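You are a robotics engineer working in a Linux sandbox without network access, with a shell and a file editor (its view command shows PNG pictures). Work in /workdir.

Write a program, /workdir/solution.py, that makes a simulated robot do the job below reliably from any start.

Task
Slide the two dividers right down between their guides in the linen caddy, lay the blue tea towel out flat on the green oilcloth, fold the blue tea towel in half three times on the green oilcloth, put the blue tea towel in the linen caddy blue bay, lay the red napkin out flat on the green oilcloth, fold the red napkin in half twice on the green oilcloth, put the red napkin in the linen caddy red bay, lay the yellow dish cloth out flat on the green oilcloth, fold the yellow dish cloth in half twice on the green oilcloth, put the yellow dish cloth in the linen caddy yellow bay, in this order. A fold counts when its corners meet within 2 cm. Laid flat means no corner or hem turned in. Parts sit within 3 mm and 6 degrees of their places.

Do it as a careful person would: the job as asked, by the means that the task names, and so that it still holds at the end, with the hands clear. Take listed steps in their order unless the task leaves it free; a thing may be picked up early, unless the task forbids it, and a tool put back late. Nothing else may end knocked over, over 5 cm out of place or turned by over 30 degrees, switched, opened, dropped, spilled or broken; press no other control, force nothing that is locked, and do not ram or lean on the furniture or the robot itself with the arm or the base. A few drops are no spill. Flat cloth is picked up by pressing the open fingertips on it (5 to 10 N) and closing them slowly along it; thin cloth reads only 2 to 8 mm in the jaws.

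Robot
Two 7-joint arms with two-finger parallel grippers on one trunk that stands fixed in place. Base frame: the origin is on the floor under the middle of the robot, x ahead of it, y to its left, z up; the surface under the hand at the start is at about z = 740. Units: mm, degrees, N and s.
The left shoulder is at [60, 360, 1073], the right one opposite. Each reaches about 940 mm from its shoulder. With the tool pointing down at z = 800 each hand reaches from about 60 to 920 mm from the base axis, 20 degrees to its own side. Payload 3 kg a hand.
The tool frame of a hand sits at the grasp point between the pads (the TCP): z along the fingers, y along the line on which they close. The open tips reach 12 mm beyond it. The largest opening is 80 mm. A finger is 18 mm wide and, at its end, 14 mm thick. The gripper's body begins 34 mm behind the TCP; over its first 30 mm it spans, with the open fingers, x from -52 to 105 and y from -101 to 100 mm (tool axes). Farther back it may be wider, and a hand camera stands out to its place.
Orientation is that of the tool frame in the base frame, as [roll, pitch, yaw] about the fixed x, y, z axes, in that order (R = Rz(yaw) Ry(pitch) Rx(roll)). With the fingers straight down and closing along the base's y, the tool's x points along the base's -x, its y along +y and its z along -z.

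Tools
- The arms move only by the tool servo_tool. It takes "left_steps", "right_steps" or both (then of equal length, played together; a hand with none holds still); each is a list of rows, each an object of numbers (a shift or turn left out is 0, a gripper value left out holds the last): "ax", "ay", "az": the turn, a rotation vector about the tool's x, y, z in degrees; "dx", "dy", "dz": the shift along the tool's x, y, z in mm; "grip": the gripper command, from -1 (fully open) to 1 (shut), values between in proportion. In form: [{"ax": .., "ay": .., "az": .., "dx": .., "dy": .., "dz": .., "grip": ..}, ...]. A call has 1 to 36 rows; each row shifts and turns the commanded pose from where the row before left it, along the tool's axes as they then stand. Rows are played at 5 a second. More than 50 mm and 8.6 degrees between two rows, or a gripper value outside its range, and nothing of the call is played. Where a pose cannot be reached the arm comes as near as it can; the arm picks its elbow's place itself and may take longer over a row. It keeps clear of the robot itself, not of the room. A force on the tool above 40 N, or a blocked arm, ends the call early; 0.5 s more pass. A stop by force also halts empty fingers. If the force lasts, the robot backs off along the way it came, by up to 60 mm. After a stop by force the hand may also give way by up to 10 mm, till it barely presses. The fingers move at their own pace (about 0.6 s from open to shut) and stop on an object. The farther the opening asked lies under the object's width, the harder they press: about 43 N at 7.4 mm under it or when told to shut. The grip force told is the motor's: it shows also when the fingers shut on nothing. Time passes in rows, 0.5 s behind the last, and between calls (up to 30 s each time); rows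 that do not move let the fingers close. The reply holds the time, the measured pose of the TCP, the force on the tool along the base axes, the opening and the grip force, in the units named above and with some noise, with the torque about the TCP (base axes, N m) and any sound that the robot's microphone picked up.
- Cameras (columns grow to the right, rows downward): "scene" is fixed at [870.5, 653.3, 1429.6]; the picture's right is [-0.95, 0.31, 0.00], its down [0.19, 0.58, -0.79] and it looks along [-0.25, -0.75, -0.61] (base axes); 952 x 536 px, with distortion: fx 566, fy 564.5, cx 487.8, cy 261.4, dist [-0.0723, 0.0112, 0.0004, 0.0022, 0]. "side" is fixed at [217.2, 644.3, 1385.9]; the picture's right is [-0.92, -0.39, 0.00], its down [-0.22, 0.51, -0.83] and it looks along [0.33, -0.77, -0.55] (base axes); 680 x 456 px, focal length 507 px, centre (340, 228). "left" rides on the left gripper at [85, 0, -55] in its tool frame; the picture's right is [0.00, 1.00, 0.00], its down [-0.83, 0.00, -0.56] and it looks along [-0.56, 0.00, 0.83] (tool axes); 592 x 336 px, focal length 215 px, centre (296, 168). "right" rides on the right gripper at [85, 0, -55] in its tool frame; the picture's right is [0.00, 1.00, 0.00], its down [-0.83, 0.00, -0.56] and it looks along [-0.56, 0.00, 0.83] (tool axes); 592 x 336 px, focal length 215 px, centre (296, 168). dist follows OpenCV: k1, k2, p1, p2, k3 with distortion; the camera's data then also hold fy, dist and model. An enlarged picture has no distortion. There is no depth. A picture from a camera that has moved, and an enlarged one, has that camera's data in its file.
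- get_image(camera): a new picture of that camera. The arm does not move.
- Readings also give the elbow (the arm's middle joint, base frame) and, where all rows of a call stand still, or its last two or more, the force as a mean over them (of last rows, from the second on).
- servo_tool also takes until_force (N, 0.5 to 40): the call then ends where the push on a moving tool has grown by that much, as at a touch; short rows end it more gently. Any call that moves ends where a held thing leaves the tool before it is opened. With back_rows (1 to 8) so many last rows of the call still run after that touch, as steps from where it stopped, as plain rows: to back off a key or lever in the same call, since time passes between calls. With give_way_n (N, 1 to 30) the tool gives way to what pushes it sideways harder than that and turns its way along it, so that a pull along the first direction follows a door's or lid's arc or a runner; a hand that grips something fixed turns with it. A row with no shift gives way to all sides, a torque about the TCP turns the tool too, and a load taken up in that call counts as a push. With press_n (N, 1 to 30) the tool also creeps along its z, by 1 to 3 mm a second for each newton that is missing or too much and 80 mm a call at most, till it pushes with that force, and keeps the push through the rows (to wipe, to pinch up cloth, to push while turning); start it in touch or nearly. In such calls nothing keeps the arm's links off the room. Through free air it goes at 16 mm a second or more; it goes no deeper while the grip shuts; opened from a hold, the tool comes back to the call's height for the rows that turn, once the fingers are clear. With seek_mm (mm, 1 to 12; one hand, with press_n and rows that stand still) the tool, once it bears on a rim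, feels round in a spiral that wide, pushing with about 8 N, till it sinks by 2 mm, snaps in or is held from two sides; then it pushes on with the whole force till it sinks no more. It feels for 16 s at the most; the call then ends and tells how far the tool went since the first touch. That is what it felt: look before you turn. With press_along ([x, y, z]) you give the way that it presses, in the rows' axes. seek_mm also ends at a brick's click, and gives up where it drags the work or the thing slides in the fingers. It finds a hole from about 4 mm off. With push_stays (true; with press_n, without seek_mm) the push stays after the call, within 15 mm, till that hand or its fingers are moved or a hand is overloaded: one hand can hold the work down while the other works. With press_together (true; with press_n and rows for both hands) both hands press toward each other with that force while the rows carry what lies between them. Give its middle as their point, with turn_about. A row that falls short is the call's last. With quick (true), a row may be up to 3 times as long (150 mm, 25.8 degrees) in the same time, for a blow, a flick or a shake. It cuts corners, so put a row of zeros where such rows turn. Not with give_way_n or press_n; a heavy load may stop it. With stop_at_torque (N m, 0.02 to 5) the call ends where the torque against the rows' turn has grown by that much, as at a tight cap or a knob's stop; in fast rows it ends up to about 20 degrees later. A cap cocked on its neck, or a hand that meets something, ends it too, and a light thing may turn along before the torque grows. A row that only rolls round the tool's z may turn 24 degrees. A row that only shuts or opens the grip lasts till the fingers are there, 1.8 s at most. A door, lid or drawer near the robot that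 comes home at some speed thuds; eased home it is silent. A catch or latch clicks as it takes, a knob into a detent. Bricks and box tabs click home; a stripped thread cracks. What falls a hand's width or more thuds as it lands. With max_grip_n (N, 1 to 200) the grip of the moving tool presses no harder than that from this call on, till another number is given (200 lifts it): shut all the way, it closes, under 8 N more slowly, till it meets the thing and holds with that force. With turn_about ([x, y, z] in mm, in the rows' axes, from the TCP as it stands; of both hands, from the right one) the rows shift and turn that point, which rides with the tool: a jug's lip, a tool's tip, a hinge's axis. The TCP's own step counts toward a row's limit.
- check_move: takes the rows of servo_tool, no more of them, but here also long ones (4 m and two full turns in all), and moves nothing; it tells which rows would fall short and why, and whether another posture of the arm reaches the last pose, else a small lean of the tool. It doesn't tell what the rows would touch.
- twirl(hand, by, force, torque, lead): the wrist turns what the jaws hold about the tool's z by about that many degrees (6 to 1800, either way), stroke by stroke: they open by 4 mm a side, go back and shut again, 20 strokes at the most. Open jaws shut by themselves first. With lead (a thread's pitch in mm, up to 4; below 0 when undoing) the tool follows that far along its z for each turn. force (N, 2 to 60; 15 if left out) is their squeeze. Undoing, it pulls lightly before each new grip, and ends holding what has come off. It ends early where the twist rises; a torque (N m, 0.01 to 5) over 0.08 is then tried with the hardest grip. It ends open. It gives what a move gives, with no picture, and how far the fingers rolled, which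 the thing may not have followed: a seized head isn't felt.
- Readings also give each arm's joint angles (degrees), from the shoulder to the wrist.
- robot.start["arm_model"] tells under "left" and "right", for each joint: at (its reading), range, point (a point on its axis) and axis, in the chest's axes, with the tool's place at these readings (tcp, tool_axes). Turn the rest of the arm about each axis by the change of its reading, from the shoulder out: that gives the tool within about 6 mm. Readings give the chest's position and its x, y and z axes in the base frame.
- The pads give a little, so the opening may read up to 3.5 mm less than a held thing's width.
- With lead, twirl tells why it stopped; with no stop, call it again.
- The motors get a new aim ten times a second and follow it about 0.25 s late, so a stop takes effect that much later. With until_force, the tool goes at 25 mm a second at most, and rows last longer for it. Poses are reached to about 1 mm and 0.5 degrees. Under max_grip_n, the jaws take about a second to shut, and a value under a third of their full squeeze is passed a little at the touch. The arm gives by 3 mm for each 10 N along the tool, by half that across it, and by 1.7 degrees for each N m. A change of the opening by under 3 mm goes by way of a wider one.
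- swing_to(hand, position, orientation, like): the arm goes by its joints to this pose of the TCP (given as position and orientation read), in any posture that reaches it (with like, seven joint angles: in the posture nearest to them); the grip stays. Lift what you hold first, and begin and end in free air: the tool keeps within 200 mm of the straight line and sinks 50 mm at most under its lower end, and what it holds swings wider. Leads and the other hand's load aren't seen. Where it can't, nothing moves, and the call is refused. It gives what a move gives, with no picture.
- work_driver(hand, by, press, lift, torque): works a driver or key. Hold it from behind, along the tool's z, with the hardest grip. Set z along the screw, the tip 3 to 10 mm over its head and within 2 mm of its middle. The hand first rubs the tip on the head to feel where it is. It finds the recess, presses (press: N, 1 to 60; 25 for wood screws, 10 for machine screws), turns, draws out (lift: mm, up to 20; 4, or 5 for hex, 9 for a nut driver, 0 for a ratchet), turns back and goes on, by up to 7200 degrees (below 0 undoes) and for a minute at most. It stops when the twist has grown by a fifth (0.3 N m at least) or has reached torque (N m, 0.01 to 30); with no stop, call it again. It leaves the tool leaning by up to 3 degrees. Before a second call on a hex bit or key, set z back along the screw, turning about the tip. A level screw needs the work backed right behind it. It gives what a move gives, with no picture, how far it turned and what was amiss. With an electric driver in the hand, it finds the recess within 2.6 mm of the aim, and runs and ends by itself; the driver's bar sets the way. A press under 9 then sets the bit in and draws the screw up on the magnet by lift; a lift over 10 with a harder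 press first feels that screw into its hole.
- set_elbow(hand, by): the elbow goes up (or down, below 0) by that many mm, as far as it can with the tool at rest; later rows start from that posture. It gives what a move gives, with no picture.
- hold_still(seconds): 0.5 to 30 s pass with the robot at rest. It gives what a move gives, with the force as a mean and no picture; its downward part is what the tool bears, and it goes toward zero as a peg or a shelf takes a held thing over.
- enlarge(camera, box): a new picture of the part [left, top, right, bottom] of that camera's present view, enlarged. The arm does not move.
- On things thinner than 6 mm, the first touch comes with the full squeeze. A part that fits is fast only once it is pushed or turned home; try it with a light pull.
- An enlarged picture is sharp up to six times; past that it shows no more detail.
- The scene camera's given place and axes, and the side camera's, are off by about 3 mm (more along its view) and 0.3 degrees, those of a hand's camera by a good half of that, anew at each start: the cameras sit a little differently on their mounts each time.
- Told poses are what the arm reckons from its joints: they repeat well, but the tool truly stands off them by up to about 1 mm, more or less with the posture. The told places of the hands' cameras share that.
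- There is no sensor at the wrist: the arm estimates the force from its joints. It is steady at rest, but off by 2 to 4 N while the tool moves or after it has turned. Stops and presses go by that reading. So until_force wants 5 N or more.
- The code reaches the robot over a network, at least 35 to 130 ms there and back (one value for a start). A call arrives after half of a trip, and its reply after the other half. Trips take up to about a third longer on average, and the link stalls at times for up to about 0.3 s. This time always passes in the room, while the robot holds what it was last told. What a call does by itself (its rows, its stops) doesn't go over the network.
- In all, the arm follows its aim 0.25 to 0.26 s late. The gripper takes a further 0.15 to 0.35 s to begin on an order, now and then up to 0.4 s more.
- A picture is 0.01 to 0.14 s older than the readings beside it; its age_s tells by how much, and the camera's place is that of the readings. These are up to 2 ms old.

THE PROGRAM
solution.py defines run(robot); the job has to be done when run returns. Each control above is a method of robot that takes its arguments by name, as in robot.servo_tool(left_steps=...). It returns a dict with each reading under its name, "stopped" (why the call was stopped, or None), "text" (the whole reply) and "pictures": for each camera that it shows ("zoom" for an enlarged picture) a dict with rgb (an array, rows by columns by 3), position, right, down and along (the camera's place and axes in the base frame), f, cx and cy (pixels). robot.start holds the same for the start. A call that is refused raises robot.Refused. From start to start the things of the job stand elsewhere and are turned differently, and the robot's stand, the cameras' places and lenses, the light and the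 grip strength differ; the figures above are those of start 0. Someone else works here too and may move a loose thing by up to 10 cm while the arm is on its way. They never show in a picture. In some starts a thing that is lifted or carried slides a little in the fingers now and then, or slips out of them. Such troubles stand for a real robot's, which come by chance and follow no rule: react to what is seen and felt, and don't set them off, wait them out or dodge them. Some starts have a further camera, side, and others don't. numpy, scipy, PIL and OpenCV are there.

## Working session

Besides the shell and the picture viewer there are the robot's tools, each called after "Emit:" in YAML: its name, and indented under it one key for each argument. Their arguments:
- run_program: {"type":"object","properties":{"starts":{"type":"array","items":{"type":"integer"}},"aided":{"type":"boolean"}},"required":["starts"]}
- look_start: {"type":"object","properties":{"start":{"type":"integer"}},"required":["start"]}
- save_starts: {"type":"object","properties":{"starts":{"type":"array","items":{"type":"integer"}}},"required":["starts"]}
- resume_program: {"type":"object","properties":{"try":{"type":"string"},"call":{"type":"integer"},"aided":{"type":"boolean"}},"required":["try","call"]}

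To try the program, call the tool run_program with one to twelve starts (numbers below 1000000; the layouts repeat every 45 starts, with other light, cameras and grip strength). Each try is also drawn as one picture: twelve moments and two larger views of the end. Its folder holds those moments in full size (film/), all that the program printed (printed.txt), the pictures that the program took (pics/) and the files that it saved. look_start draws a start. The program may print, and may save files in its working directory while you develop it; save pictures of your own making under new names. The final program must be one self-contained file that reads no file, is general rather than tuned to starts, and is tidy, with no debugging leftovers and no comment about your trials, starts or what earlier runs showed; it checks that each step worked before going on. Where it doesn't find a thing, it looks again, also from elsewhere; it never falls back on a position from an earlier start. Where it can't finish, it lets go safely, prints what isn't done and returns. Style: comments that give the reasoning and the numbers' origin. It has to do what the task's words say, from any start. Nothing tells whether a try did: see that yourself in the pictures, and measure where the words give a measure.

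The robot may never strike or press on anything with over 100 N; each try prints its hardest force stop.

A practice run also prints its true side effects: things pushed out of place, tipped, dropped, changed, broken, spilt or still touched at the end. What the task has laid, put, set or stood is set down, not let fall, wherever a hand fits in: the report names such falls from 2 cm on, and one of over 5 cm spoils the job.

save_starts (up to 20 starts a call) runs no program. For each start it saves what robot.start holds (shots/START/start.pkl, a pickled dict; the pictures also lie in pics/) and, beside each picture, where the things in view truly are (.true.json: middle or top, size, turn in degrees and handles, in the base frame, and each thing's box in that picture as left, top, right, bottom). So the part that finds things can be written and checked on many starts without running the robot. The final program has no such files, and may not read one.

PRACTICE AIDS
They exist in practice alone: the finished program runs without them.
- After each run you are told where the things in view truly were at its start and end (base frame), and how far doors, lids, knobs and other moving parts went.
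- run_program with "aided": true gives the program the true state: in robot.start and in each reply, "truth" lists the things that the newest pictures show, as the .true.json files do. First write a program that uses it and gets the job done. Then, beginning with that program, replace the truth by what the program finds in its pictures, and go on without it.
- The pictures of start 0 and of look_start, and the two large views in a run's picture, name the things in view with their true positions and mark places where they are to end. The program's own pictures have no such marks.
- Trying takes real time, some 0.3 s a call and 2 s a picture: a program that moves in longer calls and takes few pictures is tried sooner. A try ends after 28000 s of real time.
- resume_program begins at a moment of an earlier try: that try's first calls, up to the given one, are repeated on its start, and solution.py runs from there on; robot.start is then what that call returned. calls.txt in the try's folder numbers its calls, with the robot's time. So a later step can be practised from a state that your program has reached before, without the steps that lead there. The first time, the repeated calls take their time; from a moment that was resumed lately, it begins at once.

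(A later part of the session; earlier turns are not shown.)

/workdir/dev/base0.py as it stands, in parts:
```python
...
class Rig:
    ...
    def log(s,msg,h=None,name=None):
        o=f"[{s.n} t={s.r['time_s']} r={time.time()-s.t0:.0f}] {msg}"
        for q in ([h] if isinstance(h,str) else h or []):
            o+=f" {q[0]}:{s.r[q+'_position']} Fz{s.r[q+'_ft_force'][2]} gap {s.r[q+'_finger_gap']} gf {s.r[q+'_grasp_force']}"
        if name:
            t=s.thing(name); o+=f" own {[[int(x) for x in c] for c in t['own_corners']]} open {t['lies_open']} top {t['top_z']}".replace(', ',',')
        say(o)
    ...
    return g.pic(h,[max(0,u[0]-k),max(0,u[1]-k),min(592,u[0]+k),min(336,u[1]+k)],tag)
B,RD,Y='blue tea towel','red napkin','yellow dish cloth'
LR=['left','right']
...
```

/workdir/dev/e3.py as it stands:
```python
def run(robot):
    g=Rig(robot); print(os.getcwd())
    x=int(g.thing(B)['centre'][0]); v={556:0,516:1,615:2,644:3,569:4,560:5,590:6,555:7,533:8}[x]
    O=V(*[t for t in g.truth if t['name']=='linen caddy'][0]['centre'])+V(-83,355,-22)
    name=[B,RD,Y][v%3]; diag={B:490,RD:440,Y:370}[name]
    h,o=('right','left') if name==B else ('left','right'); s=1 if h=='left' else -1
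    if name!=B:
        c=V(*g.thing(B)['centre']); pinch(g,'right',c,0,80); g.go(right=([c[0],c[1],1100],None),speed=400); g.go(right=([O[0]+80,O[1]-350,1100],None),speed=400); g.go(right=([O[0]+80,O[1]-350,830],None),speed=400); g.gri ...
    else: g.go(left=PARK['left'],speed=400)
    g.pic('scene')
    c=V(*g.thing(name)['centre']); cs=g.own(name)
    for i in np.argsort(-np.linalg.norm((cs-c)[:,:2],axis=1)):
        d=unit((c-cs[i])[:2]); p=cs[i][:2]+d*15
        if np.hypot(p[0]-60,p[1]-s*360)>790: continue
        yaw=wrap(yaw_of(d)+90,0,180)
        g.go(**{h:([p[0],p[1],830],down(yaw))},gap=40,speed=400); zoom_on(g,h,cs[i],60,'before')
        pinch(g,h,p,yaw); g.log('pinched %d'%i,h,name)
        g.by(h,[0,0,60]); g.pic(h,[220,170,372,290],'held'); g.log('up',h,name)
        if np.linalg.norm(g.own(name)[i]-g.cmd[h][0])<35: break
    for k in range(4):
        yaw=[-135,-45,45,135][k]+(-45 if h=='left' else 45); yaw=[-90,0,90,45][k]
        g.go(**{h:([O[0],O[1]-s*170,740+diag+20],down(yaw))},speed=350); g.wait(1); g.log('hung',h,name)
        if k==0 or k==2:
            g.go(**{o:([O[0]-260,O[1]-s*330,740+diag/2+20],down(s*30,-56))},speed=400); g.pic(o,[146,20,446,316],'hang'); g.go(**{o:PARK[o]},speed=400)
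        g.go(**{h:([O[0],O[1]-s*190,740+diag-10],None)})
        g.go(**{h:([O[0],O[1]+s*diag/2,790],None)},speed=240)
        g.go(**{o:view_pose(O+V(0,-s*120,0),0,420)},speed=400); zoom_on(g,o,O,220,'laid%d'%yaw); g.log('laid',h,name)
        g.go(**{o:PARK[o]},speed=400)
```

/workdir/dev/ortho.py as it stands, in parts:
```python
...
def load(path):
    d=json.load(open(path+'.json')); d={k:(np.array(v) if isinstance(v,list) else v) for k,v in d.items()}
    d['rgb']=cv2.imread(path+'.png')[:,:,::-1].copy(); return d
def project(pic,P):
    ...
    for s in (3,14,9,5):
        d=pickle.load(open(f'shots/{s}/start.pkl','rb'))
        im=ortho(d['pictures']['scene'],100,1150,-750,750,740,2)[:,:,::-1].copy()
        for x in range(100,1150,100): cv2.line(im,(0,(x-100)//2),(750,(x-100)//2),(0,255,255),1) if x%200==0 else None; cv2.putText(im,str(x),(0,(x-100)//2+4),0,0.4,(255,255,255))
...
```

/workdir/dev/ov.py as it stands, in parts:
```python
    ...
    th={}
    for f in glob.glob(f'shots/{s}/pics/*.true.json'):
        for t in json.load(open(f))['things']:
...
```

View /workdir/view/a.png

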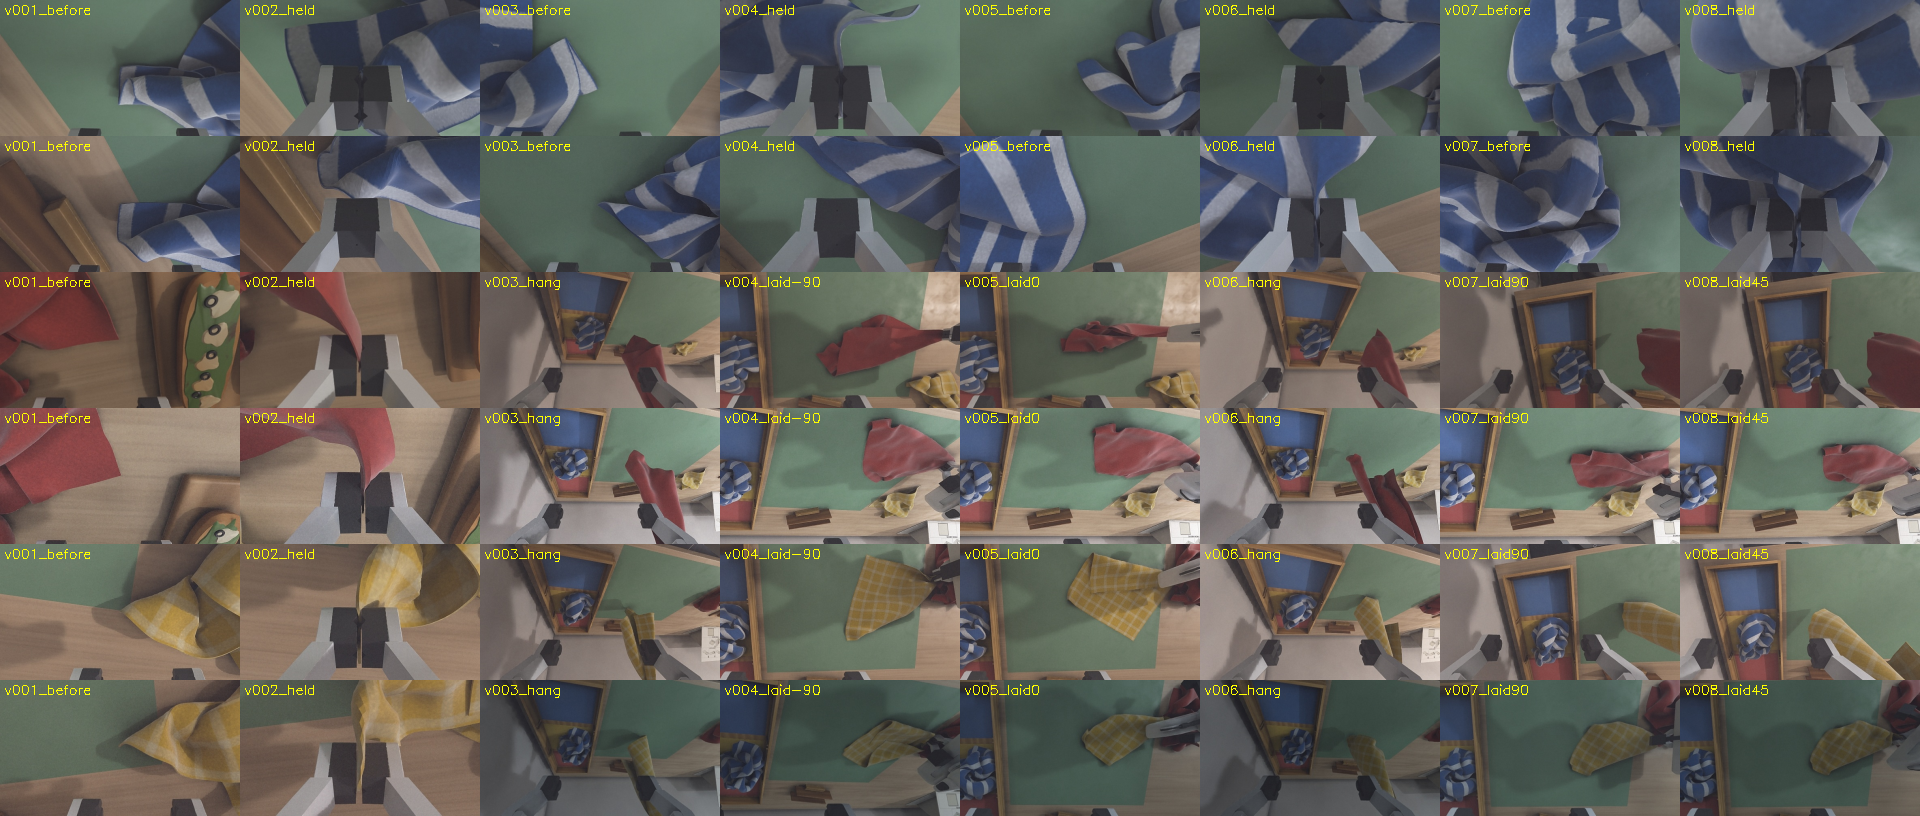

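```bash
cd /workdir; cat > dev/col.py <<'E'
import sys; sys.path.insert(0,'dev')
from ortho import *
import glob
W=420
def chroma(rgb):
    f=cv2.GaussianBlur(rgb.astype(np.float32),(0,0),0.8)+4
    l=np.log(f); return l[...,0]-l[...,1], l[...,2]-l[...,1]
canv=[np.zeros((W,W,3),np.uint8) for _ in range(3)]
greens=[]
for s in range(48):
    d=pickle.load(open(f'shots/{s}/start.pkl','rb'))
    th={}
    for f in glob.glob(f'shots/{s}/pics/*.true.json'):
        for t in json.load(open(f))['things']: th[t['name']]=t
    C=np.array(th['linen caddy']['centre']); O=C+[-83,355,-22]
    for ci,c in enumerate(['left','right','scene']):
        p=d['pictures'][c]; a,b=chroma(p['rgb']); H,Wd=a.shape
        def samp(P):
            u=project(p,P).round().astype(int); k=(u[:,0]>=0)&(u[:,0]<Wd)&(u[:,1]>=0)&(u[:,1]<(H if c=='scene' else 222)); u=u[k]
            return np.c_[a[u[:,1],u[:,0]],b[u[:,1],u[:,0]]], p['rgb'][u[:,1],u[:,0]]
        r=np.random.default_rng(0)
        g,gc=samp(O+r.uniform(-1,1,(800,3))*[190,220,0]); k=g[:,0]<-0.03
        k&=g[:,1]<0.12
        if k.sum()<50: continue
        g0=np.median(g[k],0); greens.append([*g0,*np.median(gc[k],0)])
        for P in [O+r.uniform(-1,1,(300,3))*[190,220,0], O+[350,300,0]+r.uniform(-1,1,(100,3))*[80,100,0], C+r.uniform(-1,1,(300,3))*[255,100,0]]+[np.array(th[n]['centre'])+r.uniform(-1,1,(200,3))*[60,60,0] for n in ('blue tea towel','red napkin','yellow dish cloth')]+[np.array(t['centre'])+r.uniform(-1,1,(30,3))*[5,5,15] for t in [th['divider']]]:
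            q,col=samp(P); q=((q-g0)*250+[80,260]).astype(int).clip(0,W-1); canv[ci][q[:,1],q[:,0]]=np.clip(col[:,::-1]*(230/col.max(1,keepdims=True).clip(1)),0,255)
for im in canv:
    for v in np.arange(-0.2,1.4,0.2): cv2.putText(im,'%.1f'%v,(int(80+v*250)-8,W-3),0,0.33,(255,255,255)); im[::4,min(W-1,int(80+v*250))]=90
    for v in np.arange(-1,0.7,0.2): cv2.putText(im,'%.1f'%v,(0,int(260+v*250)+4),0,0.33,(255,255,255)); im[min(W-1,int(260+v*250)),::4]=90
cv2.imwrite('view/a.png',cv2.resize(np.hstack(canv),None,fx=1.4,fy=1.4,interpolation=cv2.INTER_NEAREST))
g=np.array(greens); print(np.percentile(g,[0,5,50,95,100],axis=0).round(2))
E
python3 dev/col.py
```

```text
[[-2.7000e-01 -2.8000e-01  5.8000e+01  7.0000e+01  6.3000e+01]
 [-2.1000e-01 -1.9000e-01  7.0150e+01  8.4000e+01  7.2000e+01]
 [-1.5000e-01 -1.4000e-01  8.4750e+01  9.8000e+01  8.4000e+01]
 [-1.0000e-01 -1.0000e-01  1.0200e+02  1.1970e+02  1.0285e+02]
 [-8.0000e-02 -2.0000e-02  1.1200e+02  1.2800e+02  1.1200e+02]]
```

View /workdir/view/a.png

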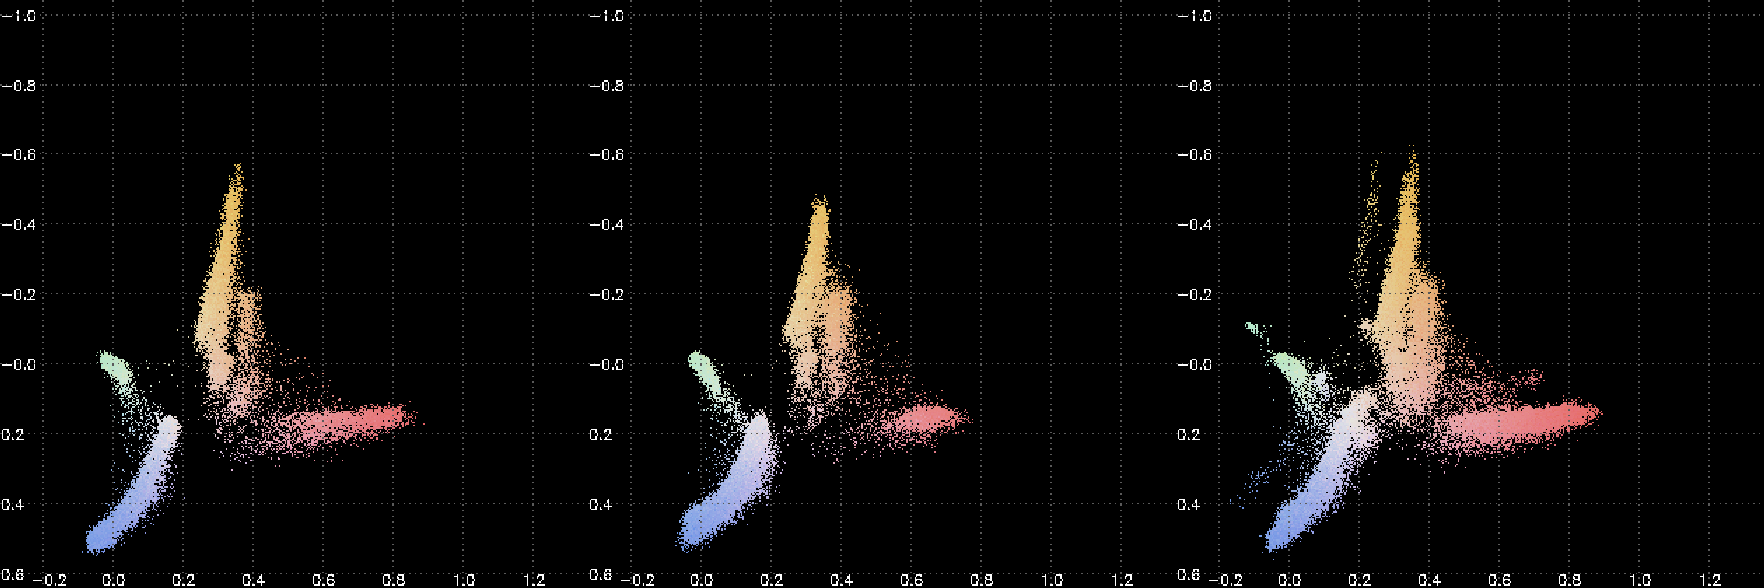

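```bash
mkdir -p /workdir/src; cd /workdir; cat > src/10_head.py <<'E'
import itertools
import math
from collections import namedtuple

import cv2
import numpy as np
from scipy import ndimage, optimize
from scipy.spatial.transform import Rotation

HANDS = ("left", "right")
OTHER = {"left": "right", "right": "left"}
SIDE = {"left": 1.0, "right": -1.0}         # the sign of y on each hand's own side
UP = np.array([0.0, 0.0, 1.0])

TABLE = 740.0                               # height of the table top, as given
TIP = 12.0                                  # the finger tips reach this far beyond the TCP

Pose = namedtuple("Pose", "p R")


class Trouble(Exception):
    """A step did not go as planned; the caller tries again or gives up."""


def vec(*values):
    return np.array(values, float)


def unit(v):
    return v / max(np.linalg.norm(v), 1e-9)


def dist(a, b):
    return float(np.linalg.norm(np.asarray(a, float) - b))


def heading(v):
    return math.degrees(math.atan2(v[1], v[0]))


def toward(angle):
    return vec(math.cos(math.radians(angle)), math.sin(math.radians(angle)))


def left_of(v):
    return vec(-v[1], v[0])


def wrap(angle, about=0.0, period=360.0):
    return (angle - about + period / 2) % period - period / 2 + about


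def at(xy, z):
    return vec(xy[0], xy[1], z)


def downward(yaw=0.0, pitch=0.0, roll=0.0):
    """Fingers straight down, with the camera on the side opposite to the heading `yaw` and the
    jaws closing across it. Pitch swings the tips toward the camera's side; roll along the jaws."""
    return Rotation.from_euler("ZYX", [yaw + 180.0, -pitch, 180.0 + roll], degrees=True)


def between(a, b, share):
    turn = (a.R.inv() * b.R).as_rotvec()
    return Pose(a.p + (b.p - a.p) * share, a.R * Rotation.from_rotvec(turn * share))


def shifted(pose, shift):
    return Pose(pose.p + shift, pose.R)


def eased(share):
    return share * share * (3.0 - 2.0 * share)

E
cat > src/20_arms.py <<'E'

# ---------------------------------------------------------------------------------------------
# The arms: what they can reach, what they would touch, and how they are moved
# ---------------------------------------------------------------------------------------------

SHOULDER = {"left": vec(60, 360, 1073), "right": vec(60, -360, 1073)}
# From robot.start["arm_model"]: the wrist's centre lies 207 mm behind the TCP and 88 mm off the
# tool's axis, and upper arm and forearm stretch to 719 mm, of which a little is kept in hand.
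WRIST_BACK, WRIST_OFF, STRETCH = 207.0, 88.0, 712.0
CAMERA_SEAT = vec(85, 0, -55)

# The hand as balls (x, y, z, radius in the tool frame) round the given outline of its body.
HAND_BALLS = np.array([[0, -68, -68, 38], [0, -24, -68, 38], [0, 24, -68, 38], [0, 68, -68, 38],
                       [82, 0, -60, 28], [45, 0, -85, 28], [-25, 0, -65, 31], [0, 0, -130, 56],
                       [-45, 40, -135, 42], [-45, -40, -135, 42], [0, 0, -200, 58],
                       [0, 0, -255, 55], [0, 28, -12, 24], [0, -28, -12, 24]], float)
# The rim of the hand's underside, which begins 34 mm behind the TCP.
HAND_RIM = np.array([[x, y, -34] for x in (-32, 0, 32) for y in (-101, -50, 50, 101)]
                    + [[105, 22, -34], [105, -22, -34], [68, 0, -34], [-52, 0, -34]], float)


def wrist_of(hand, pose):
    """Where the wrist's centre comes when it is swung toward the shoulder, as the arm holds it."""
    axis = pose.R.apply(UP)
    back = pose.p - WRIST_BACK * axis
    home = SHOULDER[hand] - back
    return back + WRIST_OFF * unit(home - (home @ axis) * axis)


def roll_of(hand, pose):
    """The last joint's angle, roughly: 0 with the camera on the shoulder's side of the hand."""
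    offset = pose.R.inv().apply(wrist_of(hand, pose) - pose.p)
    return SIDE[hand] * math.degrees(math.atan2(offset[1], offset[0]))


def reaches(hand, pose, spare=0.0):
    """The last joint turns from -209 to 119 degrees; the elbow's fold needs some 260 mm."""
    span = dist(wrist_of(hand, pose), SHOULDER[hand])
    return 260.0 < span < STRETCH - spare and -150.0 < roll_of(hand, pose) < 108.0


def balls_of(hand, pose):
    """Hand, wrist and forearm as balls in the base frame."""
    wrist = wrist_of(hand, pose)
    inward = unit(SHOULDER[hand] - wrist)
    across = unit(np.cross(inward, UP))
    forearm = unit(inward + 0.45 * UP)
    centres = [wrist, wrist + 75 * across, wrist - 30 * across, wrist + 100 * forearm + 55 * across,
               wrist + 100 * forearm, wrist + 200 * forearm]
    return (np.vstack([pose.p + pose.R.apply(HAND_BALLS[:, :3]), centres]),
            np.r_[HAND_BALLS[:, 3], 60, 52, 55, 45, 50, 62])


def room_between(poses):
    """The gap between the two arms at these poses."""
    (a, ra), (b, rb) = (balls_of(hand, poses[hand]) for hand in HANDS)
    return float((np.linalg.norm(a[:, None] - b[None], axis=2) - ra[:, None] - rb[None]).min())


class Arms:
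    """Turns poses in the base frame into the rows of servo_tool and keeps the newest readings."""

    ROW = 0.2                               # seconds that a row lasts

    def __init__(self, robot):
        self.robot = robot
        self.state = robot.start
        self.calls = 0                                                                      #DBG

    def call(self, tool, **arguments):
        reply = getattr(self.robot, tool)(**arguments)
        if "left_position" in reply:
            self.state = reply
        dbg_call(self, tool, reply)                                                         #DBG
        return reply

    def pose(self, hand):
        turn = Rotation.from_euler("xyz", self.state[hand + "_orientation"], degrees=True)
        return Pose(vec(*self.state[hand + "_position"]), turn)

    def poses(self, hands=HANDS):
        return {hand: self.pose(hand) for hand in hands}

    def gap(self, hand):
        return self.state[hand + "_finger_gap"]

    def rest(self, seconds):
        self.call("hold_still", seconds=seconds)

    def play(self, tracks, gaps=None, **options):
        """Plays one pose a row for each hand; `gaps` holds one opening, or one for each row.
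        Returns why the call was stopped, or None."""
        count = len(next(iter(tracks.values())))
        openings = None if gaps is None else np.broadcast_to(gaps, count)
        last = self.poses(tracks)
        for first in range(0, count, 36):
            steps, quick = {}, False
            for hand, track in tracks.items():
                rows = steps[hand + "_steps"] = []
                for index in range(first, min(count, first + 36)):
                    back = last[hand].R.inv()
                    shift = back.apply(track[index].p - last[hand].p)
                    turn = (back * track[index].R).as_rotvec(degrees=True)
                    quick |= bool(np.linalg.norm(shift) > 49.5 or np.linalg.norm(turn) > 8.5)
                    rows.append(dict(zip(("dx", "dy", "dz", "ax", "ay", "az"),
                                         map(float, np.r_[shift, turn]))))
                    if openings is not None:
                        rows[-1]["grip"] = float(1.0 - openings[index] / 40.0)
                    last[hand] = track[index]
            reply = self.call("servo_tool", **steps, **options, **({"quick": True} if quick else {}))
            if reply["stopped"]:
                return reply["stopped"]
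        return None

    def follow(self, tracks, gaps=None, **options):
        """As play, but refuses a way that brings the arms together, and minds a stop."""
        now = self.poses()
        room = min(room_between(now) - 2.0, 6.0)
        for poses in zip(*tracks.values()):
            if room_between({**now, **dict(zip(tracks, poses))}) < room:
                raise Trouble("the arms would meet")
        stopped = self.play(tracks, gaps, **options)
        if stopped:
            raise Trouble(stopped)

    def move(self, *stations, speed=400.0, gap=None):
        """Straight lines through the stations, each a {hand: pose}; a hand left out waits."""
        last = self.poses({hand for station in stations for hand in station})
        tracks = {hand: [] for hand in last}
        for station in stations:
            goal = {**last, **station}
            seconds = max(max(dist(goal[hand].p, last[hand].p) / speed,
                              (last[hand].R.inv() * goal[hand].R).magnitude() / 1.3) for hand in last)
            count = max(1, math.ceil(seconds / self.ROW))
            for hand in last:
                tracks[hand] += [between(last[hand], goal[hand], (row + 1) / count)
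                                 for row in range(count)]
            last = goal
        self.follow(tracks, gap)

    def sweep(self, curve, seconds, gaps=None):
        """Follows curve(0..1), which gives {hand: pose}, starting and ending gently."""
        count = max(2, round(seconds / self.ROW))
        stations = [curve(eased((row + 1) / count)) for row in range(count)]
        self.follow({hand: [station[hand] for station in stations] for hand in stations[0]}, gaps)

    def glide(self, goal, speed=200.0):
        """A straight, gentle move, for hands that carry cloth."""
        start = self.poses(goal)
        seconds = max(max(dist(goal[hand].p, start[hand].p) / speed,
                          (start[hand].R.inv() * goal[hand].R).magnitude() / 0.9) for hand in goal)
        self.sweep(lambda share: {hand: between(start[hand], goal[hand], share) for hand in goal},
                   seconds + 0.2)

    def grip(self, hands, gaps, **options):
        """Works the jaws, one row for each opening, with the hands standing still."""
        return self.play({hand: [self.pose(hand)] * len(gaps) for hand in hands}, gaps, **options)

E
cat > dev/dbg.py <<'E'

import os, re, time, json
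np.set_printoptions(precision=1,suppress=True,linewidth=200)
class D:
    truth=None; t0=time.time(); k=0; t=0; n=0; log=None
    start=int((re.findall(r'start(\d+)',os.getcwd()) or [0])[-1])
def say(*a):
    if D.log is None: D.log=open('log.txt','w',buffering=1)
    print(f'[{D.n} t={D.t:.0f} r={time.time()-D.t0:.0f}]',*a,file=D.log)
def dbg_call(arms,tool,reply):
    D.n+=1; D.t=reply.get('time_s',D.t)
    if 'truth' in reply: D.truth=reply['truth']
    s=reply.get('stopped')
    if s and 'as much as' not in s: say('STOP',tool,s[:130])
    if tool=='servo_tool':
        for k,v in reply.items():
            if 'short' in k or 'sound' in k or 'heard' in k: say('NOTE',k,str(v)[:160])
def thing(name):
    t=[t for t in D.truth or [] if t['name']==name]; return t[0] if t else None
def own(name):
    t=thing(name); return None if t is None else np.array(t['own_corners'])
def tell(name):
    t=thing(name)
    return '' if t is None else f"own {[[int(x) for x in c] for c in t['own_corners']]} open {t['lies_open']} top {t['top_z']}".replace(', ',',')
def snap(tag,rgb):
    D.k+=1; cv2.imwrite(f'v{D.k:03d}_{tag}.jpg',np.ascontiguousarray(rgb[:,:,::-1]),[cv2.IMWRITE_JPEG_QUALITY,88])
E
python3 - <<'E'
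import sys; exec(open('/workdir/src/10_head.py').read()+open('/workdir/src/20_arms.py').read())
D0=Rotation.from_euler('xyz',[180,0,180],degrees=True)
old=lambda y,t,r: Rotation.from_euler('z',y,degrees=True)*D0*Rotation.from_euler('y',t,degrees=True)*Rotation.from_euler('x',r,degrees=True)
print((old(20,30,10).inv()*downward(20,30,10)).magnitude())
print(roll_of('left',Pose(vec(625,156,1088),downward(0))), roll_of('right',Pose(vec(640,-70,950),downward(0))))
for d in (150,200,250,300):
  print(d,[round(room_between({'left':Pose(vec(570,-90+d/2,755),downward(a,t)),'right':Pose(vec(570,-90-d/2,755),downward(b,t))})) for a,b,t in ((0,0,0),(-90,90,0),(-90,90,-12),(-45,45,0),(45,-45,0))])
E
```

```text
2.945558418952932e-16
19.85272238169592 26.56505117707798
150 [-62, -24, 34, -54, -22]
200 [-12, 26, 84, -4, 28]
250 [38, 76, 134, 46, 78]
300 [88, 126, 181, 96, 128]
```

```bash
cd /workdir; sed -i 's/\[-45, 40, -135, 42\], \[-45, -40, -135, 42\], /[-45, 40, -135, 42], /' src/20_arms.py
sed -e 's/f=cv2.GaussianBlur(rgb.astype(np.float32),(0,0),0.8)+4/f=np.maximum(cv2.GaussianBlur(rgb.astype(np.float32),(0,0),0.8)-np.float32([24,22,28]),4)/' -e 's/\*250+\[80,260\]/*150+[80,260]/' -e 's/v\*250/v*150/g' -e 's/np.arange(-0.2,1.4,0.2)/np.arange(-0.4,2.2,0.2)/' -e 's/np.arange(-1,0.7,0.2)/np.arange(-1.6,1.1,0.2)/' -e 's/k&=g\[:,1\]<0.12/k\&=g[:,1]<0.0/' -e 's/np.hstack(canv)/np.hstack(canv[:2])/' dev/col.py > dev/col3.py; python3 dev/col3.py
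```

```text
[[-4.4000e-01 -5.2000e-01  5.7500e+01  7.0000e+01  6.2000e+01]
 [-3.3000e-01 -3.7000e-01  7.0150e+01  8.4000e+01  7.2000e+01]
 [-2.4000e-01 -2.9000e-01  8.4500e+01  9.8000e+01  8.4000e+01]
 [-1.7000e-01 -2.3000e-01  1.0200e+02  1.1970e+02  1.0285e+02]
 [-8.0000e-02 -5.0000e-02  1.1150e+02  1.2800e+02  1.1100e+02]]
```

View /workdir/view/a.png

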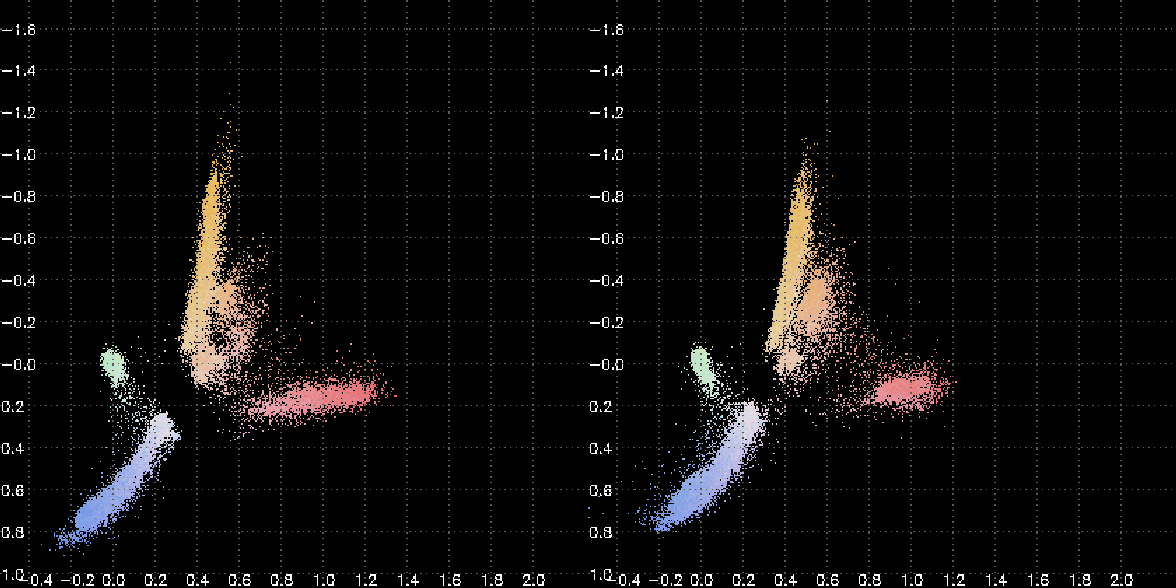

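```bash
cd /workdir; cat > src/30_vision.py <<'E'

# ---------------------------------------------------------------------------------------------
# Pictures, and plans of the table made from them
# ---------------------------------------------------------------------------------------------

BLACK = np.float32([24, 22, 28])            # the cameras' raised black level, taken off before ratios


class Picture:
    """One picture with its camera; maps between pixels and the base frame."""

    def __init__(self, data, on_hand=True):
        self.rgb = data.get("rgb")
        self.position = np.asarray(data["position"], float)
        self.axes = np.array([data["right"], data["down"], data["along"]], float)
        self.focal = vec(data["f"], data.get("fy", data["f"]))
        self.centre = vec(data["cx"], data["cy"])
        self.distortion = data.get("dist")
        self.on_hand = on_hand

    def slopes(self, points):
        local = (np.asarray(points) - self.position) @ self.axes.T
        return local[..., :2] / np.maximum(local[..., 2:], 1e-3)

    def pixels(self, points):
        slopes = self.slopes(points)
        if self.distortion is not None:
            k1, k2, p1, p2, k3 = self.distortion
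            x, y = np.moveaxis(np.clip(slopes, -1.5, 1.5), -1, 0)
            r = x * x + y * y
            gain = 1 + r * (k1 + r * (k2 + r * k3))
            slopes = np.stack([x * gain + 2 * p1 * x * y + p2 * (r + 2 * x * x),
                               y * gain + 2 * p2 * x * y + p1 * (r + 2 * y * y)], -1)
        return slopes * self.focal + self.centre

    def sample(self, points):
        """The colours at a 2-D array of points, and which of them are in view."""
        spots = np.clip(self.pixels(points) - 0.5, -1e4, 1e4).astype(np.float32)
        height, width = self.rgb.shape[:2]
        seen = (spots >= 1).all(-1) & (spots <= (width - 2, height - 2)).all(-1)
        if self.on_hand:
            # The open fingers stand in the lower part of a hand's picture, on both sides.
            across, below = np.moveaxis(self.slopes(points), -1, 0)
            seen &= (below < 0.25) | (np.abs(across) < 0.33)
        colours = cv2.remap(self.rgb.astype(np.float32), spots, None, cv2.INTER_LINEAR,
                            borderMode=cv2.BORDER_REPLICATE)
        return colours, seen


def hand_camera(pose):
    """The camera of a hand at this pose, by its given seat, without a picture."""
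    right, down, along = pose.R.apply([[0, 1, 0], [-0.829, 0, -0.559], [-0.559, 0, 0.829]])
    return Picture(dict(position=pose.p + pose.R.apply(CAMERA_SEAT), right=right, down=down,
                        along=along, f=215.0, cx=296.0, cy=168.0))


def viewpoint(xy, height, yaw=0.0, pitch=23.0):
    """The pose that puts a hand's camera so high over a place. At a pitch of 23 degrees the
    picture's part that is free of the fingers reaches equally far ahead and behind."""
    turn = downward(yaw, pitch)
    return Pose(at(xy, TABLE + height) - turn.apply(CAMERA_SEAT), turn)


class Grid:
    """A raster over the table: rows run along x, columns along y."""

    def __init__(self, centre, half, cell=1.0):
        self.cell = cell
        self.origin = np.asarray(centre[:2], float) - half
        self.shape = tuple(int(round(2 * h / cell)) + 1 for h in half)
        self.xy = self.origin + cell * np.moveaxis(np.indices(self.shape), 0, -1)

    def points(self, z):
        return np.dstack([self.xy, np.full(self.shape, float(z))])

    def corners(self, z):
        return self.points(z)[[0, 0, -1, -1], [0, -1, -1, 0]]

    def cells(self, xy):
        return (np.asarray(xy) - self.origin) / self.cell

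    def read(self, raster, xy):
        index = np.moveaxis(self.cells(xy), -1, 0)
        return ndimage.map_coordinates(raster, index.reshape(2, -1), order=1, mode="nearest",
                                       output=float).reshape(index.shape[1:])

    def outline(self, mask):
        """The longest outer contour of a mask, anticlockwise seen from above."""
        contours, _ = cv2.findContours(mask.astype(np.uint8), cv2.RETR_EXTERNAL, cv2.CHAIN_APPROX_NONE)
        ring = self.origin + self.cell * max(contours, key=cv2.contourArea)[:, 0, ::-1]
        return ring if cv2.contourArea(ring.astype(np.float32), True) > 0 else ring[::-1]


def tint(colours):
    """log(red / green) and log(blue / green): these hold under shadow and exposure."""
    logs = np.log(np.maximum(colours - BLACK, 4.0))
    return logs[..., [0, 2]] - logs[..., 1:2]


def disc(radius):
    return cv2.getStructuringElement(cv2.MORPH_ELLIPSE, (2 * radius + 1, 2 * radius + 1))


def opened(mask, radius):
    return cv2.morphologyEx(mask.astype(np.uint8), cv2.MORPH_OPEN, disc(radius)) > 0


def closed(mask, radius):
    return cv2.morphologyEx(mask.astype(np.uint8), cv2.MORPH_CLOSE, disc(radius)) > 0


def grown(mask, radius):
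    return cv2.dilate(mask.astype(np.uint8), disc(radius)) > 0


def largest(mask):
    """The largest connected part of a mask, with its holes filled."""
    labels, count = ndimage.label(mask)
    if count == 0:
        return mask
    return ndimage.binary_fill_holes(labels == 1 + np.argmax(np.bincount(labels.ravel())[1:]))

E
cat > dev/x_common.py <<'E'

B,RD,Y='blue tea towel','red napkin','yellow dish cloth'
SIZE={B:(400,280),RD:(300,300),Y:(240,240)}
class Bench:
    def __init__(s,robot):
        s.a=Arms(robot); D.truth=robot.start.get('truth')
        if not D.truth or 'left_position' not in robot.start: s.a.rest(0.5); s.a.call('get_image',camera='scene')
        s.O=(vec(*thing('linen caddy')['centre'])+vec(-83,355,0))[:2]
        s.ready={h:viewpoint(s.O+vec(0,SIDE[h]*190),450) for h in HANDS}
        s.looks=open('looks.jsonl','w',buffering=1)
    def zoom(s,h,points,tag=None):
        u=hand_camera(s.a.pose(h)).pixels(points); lo=np.clip(u.min(0),0,(590,334)); hi=np.clip(u.max(0),2,(592,336))
        d=s.a.call('enlarge',camera=h,box=[int(x) for x in (*lo,*hi)])['pictures']['zoom']
        if tag: snap(tag,d['rgb'])
        p=Picture(d); p.data=d; return p
    def home(s):
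        now=s.a.poses()
        s.a.move({h:Pose(at(p.p,max(p.p[2],850)),p.R) for h,p in now.items()},s.ready,gap=80)
    def look(s,name,fine=True):
        s.home(); g=Grid(s.O,(230,300)); masks=[]; plans=[]; pics=[]
        oil=(np.abs(g.xy-s.O)<(197,232)).all(-1)
        for h in HANDS:
            p=s.zoom(h,g.corners(741)); c,seen=p.sample(g.points(742)); c=cv2.GaussianBlur(c,(0,0),0.8); t=tint(c); pics.append(p.data)
            k=oil&seen&(t[...,0]<-0.08)&(t[...,1]<-0.05); t-=np.median(t[k],0); a,b=t[...,0],t[...,1]
            if name==B: m=(b>0.2)&(a<0.36)&(g.xy[...,0]>s.O[0]-212)&(g.xy[...,1]>s.O[1]-250)
            elif name==RD: m=(a>np.where(oil,0.45,0.7))&(b>-0.05)&(g.xy[...,1]>s.O[1]-250)
            else: m=(a>0.2)&(a<0.62)&(b<np.where(oil,0.05,-0.15))&(g.xy[...,1]>s.O[1]-240)
            masks.append(largest(closed(opened(m&seen,1),2))); plans.append(c)
        m=largest(masks[0]&masks[1])
        if fine and m.any():
            lo,hi=g.xy[m].min(0)-12,g.xy[m].max(0)+12
            for h in HANDS:
                for x0,x1 in ((lo[0],(lo[0]+hi[0])/2+10),((lo[0]+hi[0])/2-10,hi[0])):
                    pics.append(s.zoom(h,[[x,y,741] for x in (x0,x1) for y in (lo[1],hi[1])]).data)
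        im=plans[0].clip(0,255).astype(np.uint8); im[m&~ndimage.binary_erosion(m)]=(255,255,0)
        for i,c in enumerate(own(name)):
            u=g.cells(c[:2])[::-1].astype(int); cv2.circle(im,tuple(map(int,u)),3,(0,255,255),1); cv2.putText(im,f'{i}:{c[2]-740:.0f}',(int(u[0])+5,int(u[1])),0,0.45,(0,255,255))
        snap('look',im)
        import pickle; pickle.dump(dict(pics=pics,truth=thing(name),O=s.O,name=name),open(f'look{D.k:03d}.pkl','wb'))
        say('look',D.k,'area',int(m.sum()/100),tell(name))
        return g,m
    def ok(s,h,pose):
        rim=pose.p+pose.R.apply(HAND_RIM)
        return reaches(h,pose) and not ((rim[:,1]<s.O[1]-248)&(rim[:,2]<797)).any() and rim[:,2].min()>752
    def grasps(s,h,xy,across):
        out=[]
        for yaw in (heading(across)+90,heading(across)-90):
            for pitch in (0,10,-10,20):
                p=Pose(at(xy,TABLE+TIP+2),downward(yaw,pitch))
                if s.ok(h,p) and reaches(h,shifted(p,UP*80)): out.append((abs(roll_of(h,p))/60+abs(pitch)/10+dist(wrist_of(h,p),SHOULDER[h])/300,p))
        return sorted(out,key=lambda o:o[0])
    def pinch(s,poses,gap=40,press=7,close=(0,)):
        s.a.move({h:shifted(p,UP*90) for h,p in poses.items()},gap=gap)
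        s.a.move({h:shifted(p,UP*5) for h,p in poses.items()},speed=200)
        s.a.grip(list(poses),[gap,gap],press_n=press); z0=[s.a.pose(h).p[2] for h in poses]
        s.a.grip(list(poses),list(close),press_n=press)
        say('pinch',[(h,s.a.pose(h).p,s.a.state[h+'_ft_force'][2],s.a.gap(h)) for h in poses],z0)
    def release(s,hands,gap=30):
        s.a.grip(hands,[gap])
    def stash_blue(s):
        c=vec(*thing(B)['centre']); s.pinch({'right':Pose(at(c,756),downward(0))},80)
        s.a.move({'right':Pose(at(c,1100),downward(0))},{'right':Pose(at(s.O+vec(80,-350),1100),downward(0))},{'right':Pose(at(s.O+vec(80,-350),830),downward(0))}); s.a.grip(['right'],[80]); s.home()
    def drape(s,h,length,yaw):
        """lift, let hang, and lay along the oilcloth's diagonal"""
        sd=SIDE[h]; a=s.O+vec(90,sd*190); d=unit(vec(-0.42,-sd)); b=a+d*min(length,400)
        p=s.a.pose(h); top=740+length+15; az=heading(s.O-SHOULDER[h][:2]); R=downward(az+yaw)
        s.a.glide({h:Pose(at(p.p+0.3*(at(a,0)-p.p),740+length*0.7),p.R)},300)
        s.a.move({OTHER[h]:Pose(at(s.O+vec(-150,-sd*330),1100),downward(0))})
        s.a.glide({h:Pose(at(a-d*30,top),R)},300); s.a.rest(0.5)
        say('hung gap',s.a.gap(h),tell(s.name))
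        s.a.sweep(lambda t:{h:Pose(at(a-d*30+(b-a+d*30)*t,790+(top-790)*(1-t)**1.15),R)},3.0)
        s.a.move({h:Pose(at(b+d*8,768 if h=='right' else 775),R)},speed=150); s.release([h],40)
    def spread(s,width,depth,yaws):
        O=s.O; top=740+depth+60
        def hold(x,z,w=width): return {h:Pose(vec(x,O[1]+SIDE[h]*w/2+max(0,width/2-160),z),downward(yaws[h])) for h in HANDS}
        now=s.a.poses(); w0=dist(now['left'].p,now['right'].p)
        s.a.glide({h:shifted(p,UP*100) for h,p in now.items()})
        s.a.glide(hold(O[0]+150,top,max(min(w0,width),width-40)),250); s.a.glide(hold(O[0]+170,top),100); s.a.rest(0.5)
        say('spread gaps',[s.a.gap(h) for h in HANDS],[s.a.state[h+'_ft_force'] for h in HANDS],tell(s.name)); snap('spread',s.a.call('get_image',camera='scene')['pictures']['scene']['rgb'])
        x0=O[0]+170; x1=O[0]-depth/2+5
        s.a.sweep(lambda t:hold(x0+(x1-x0)*t,765+(top-765)*(1-t)**1.5),3.0)
        s.a.move(hold(x1-8,757),speed=100); s.release(HANDS,30)
    def flatten(s,name,rounds=9):
        s.name=name; rng=np.random.default_rng(D.start); L,W=SIZE[name]; diag=math.hypot(L,W)
        if name!=B:
            c=vec(*thing(name)['centre']); cs=own(name); cs=[q for q in cs if math.hypot(q[0]-60,q[1]-360)<790]; q=max(cs,key=lambda q:dist(q[:2],c[:2])); d=unit((c-q)[:2])
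            s.pinch({'left':s.grasps('left',q[:2]+d*14,d)[0][1]}); s.drape('left',diag,0)
        for it in range(rounds):
            g,m=s.look(name); cs=own(name)
            if thing(name)['lies_open']>0.97 and max(abs(dist(cs[i],cs[(i+1)%4])-dist(cs[(i+2)%4],cs[(i+3)%4])) for i in range(2))<10 and abs(dist(cs[0],cs[2])-dist(cs[1],cs[3]))<10: say('FLAT',it); return True
            ex={}
            for i,c in enumerate(cs):
                near=np.linalg.norm(g.xy-c[:2],axis=-1)<28; share=m[near].mean()
                if c[2]<748 and 0.1<share<0.36 and min(dist(c,q) for j,q in enumerate(cs) if j!=i)>18: ex[i]=unit(g.xy[near&m].mean(0)-c[:2])
            say('exposed',list(ex)); best=None
            for i in ex:
                for j in ((i+1)%4,(i+3)%4):
                    if j not in ex or cs[i][1]<cs[j][1]-60: continue
                    for c1,p1 in s.grasps('left',cs[i][:2]+ex[i]*14,ex[i]):
                        for c2,p2 in s.grasps('right',cs[j][:2]+ex[j]*14,ex[j]):
                            if room_between({'left':p1,'right':p2})<12: continue
                            side=L if {i,j} in ({0,1},{2,3}) else W
                            # yaws after turning the hem onto y
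                            turn=wrap(90-heading(cs[i]-cs[j])); yw={h:heading(-p.R.apply([1,0,0]))+turn for h,p in (('left',p1),('right',p2))}
                            if any(not reaches(h,Pose(at(s.O+vec(dx,SIDE[h]*side/2),760),downward(yw[h]))) for h in HANDS for dx in (-150,150)): continue
                            if room_between({h:Pose(at(s.O+vec(0,SIDE[h]*(side/2-25)),760),downward(yw[h])) for h in HANDS})<8: continue
                            cost=c1+c2+abs(turn)/30-side/50+(3 if {i,j}==getattr(s,'last',None) else 0)
                            if best is None or cost<best[0]: best=(cost,p1,p2,side,yw,i,j)
            try:
                if best:
                    _,p1,p2,side,yw,i,j=best; s.last={i,j}; say('pair',i,j,yw)
                    s.pinch({'left':p1,'right':p2}); s.spread(side-25,L+W-side,yw)
                else:
                    if ex: i=list(ex)[rng.integers(len(ex))]; q,d=cs[i][:2],ex[i]
                    else: c=g.xy[m].mean(0); q=max(g.outline(m),key=lambda q:dist(q,c)); d=unit(c-q)
                    opts=sorted([(c,h,p) for h in HANDS for c,p in s.grasps(h,q+d*14,d)],key=lambda o:o[0]); _,h,p=opts[0]
                    s.a.move({OTHER[h]:Pose(at(s.O+vec(-150,-SIDE[h]*330),1100),downward(0))})
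                    yaw=rng.uniform(-90,90); say('single',h,q,round(yaw)); s.pinch({h:p}); s.drape(h,diag,yaw)
            except Trouble as e:
                say('TROUBLE',e); s.a.grip(HANDS,[60])
        return False
E
cat > dev/e4.py <<'E'
def run(robot):
    s=Bench(robot); name=[B,RD,Y][D.start%3]
    s.home(); say(s.a.state['text'].split('chest')[0].replace('\n','; '))
    if name!=B: s.stash_blue()
    s.flatten(name)
E
cat > dev/bx.sh <<'E'
#!/bin/bash
cd /workdir; cat src/10_head.py dev/dbg.py src/20_arms.py src/30_vision.py dev/x_common.py $1 > solution.py; python3 -m py_compile solution.py; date
E
chmod +x dev/bx.sh; dev/bx.sh dev/e4.py
```

```text
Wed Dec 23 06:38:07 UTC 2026
```

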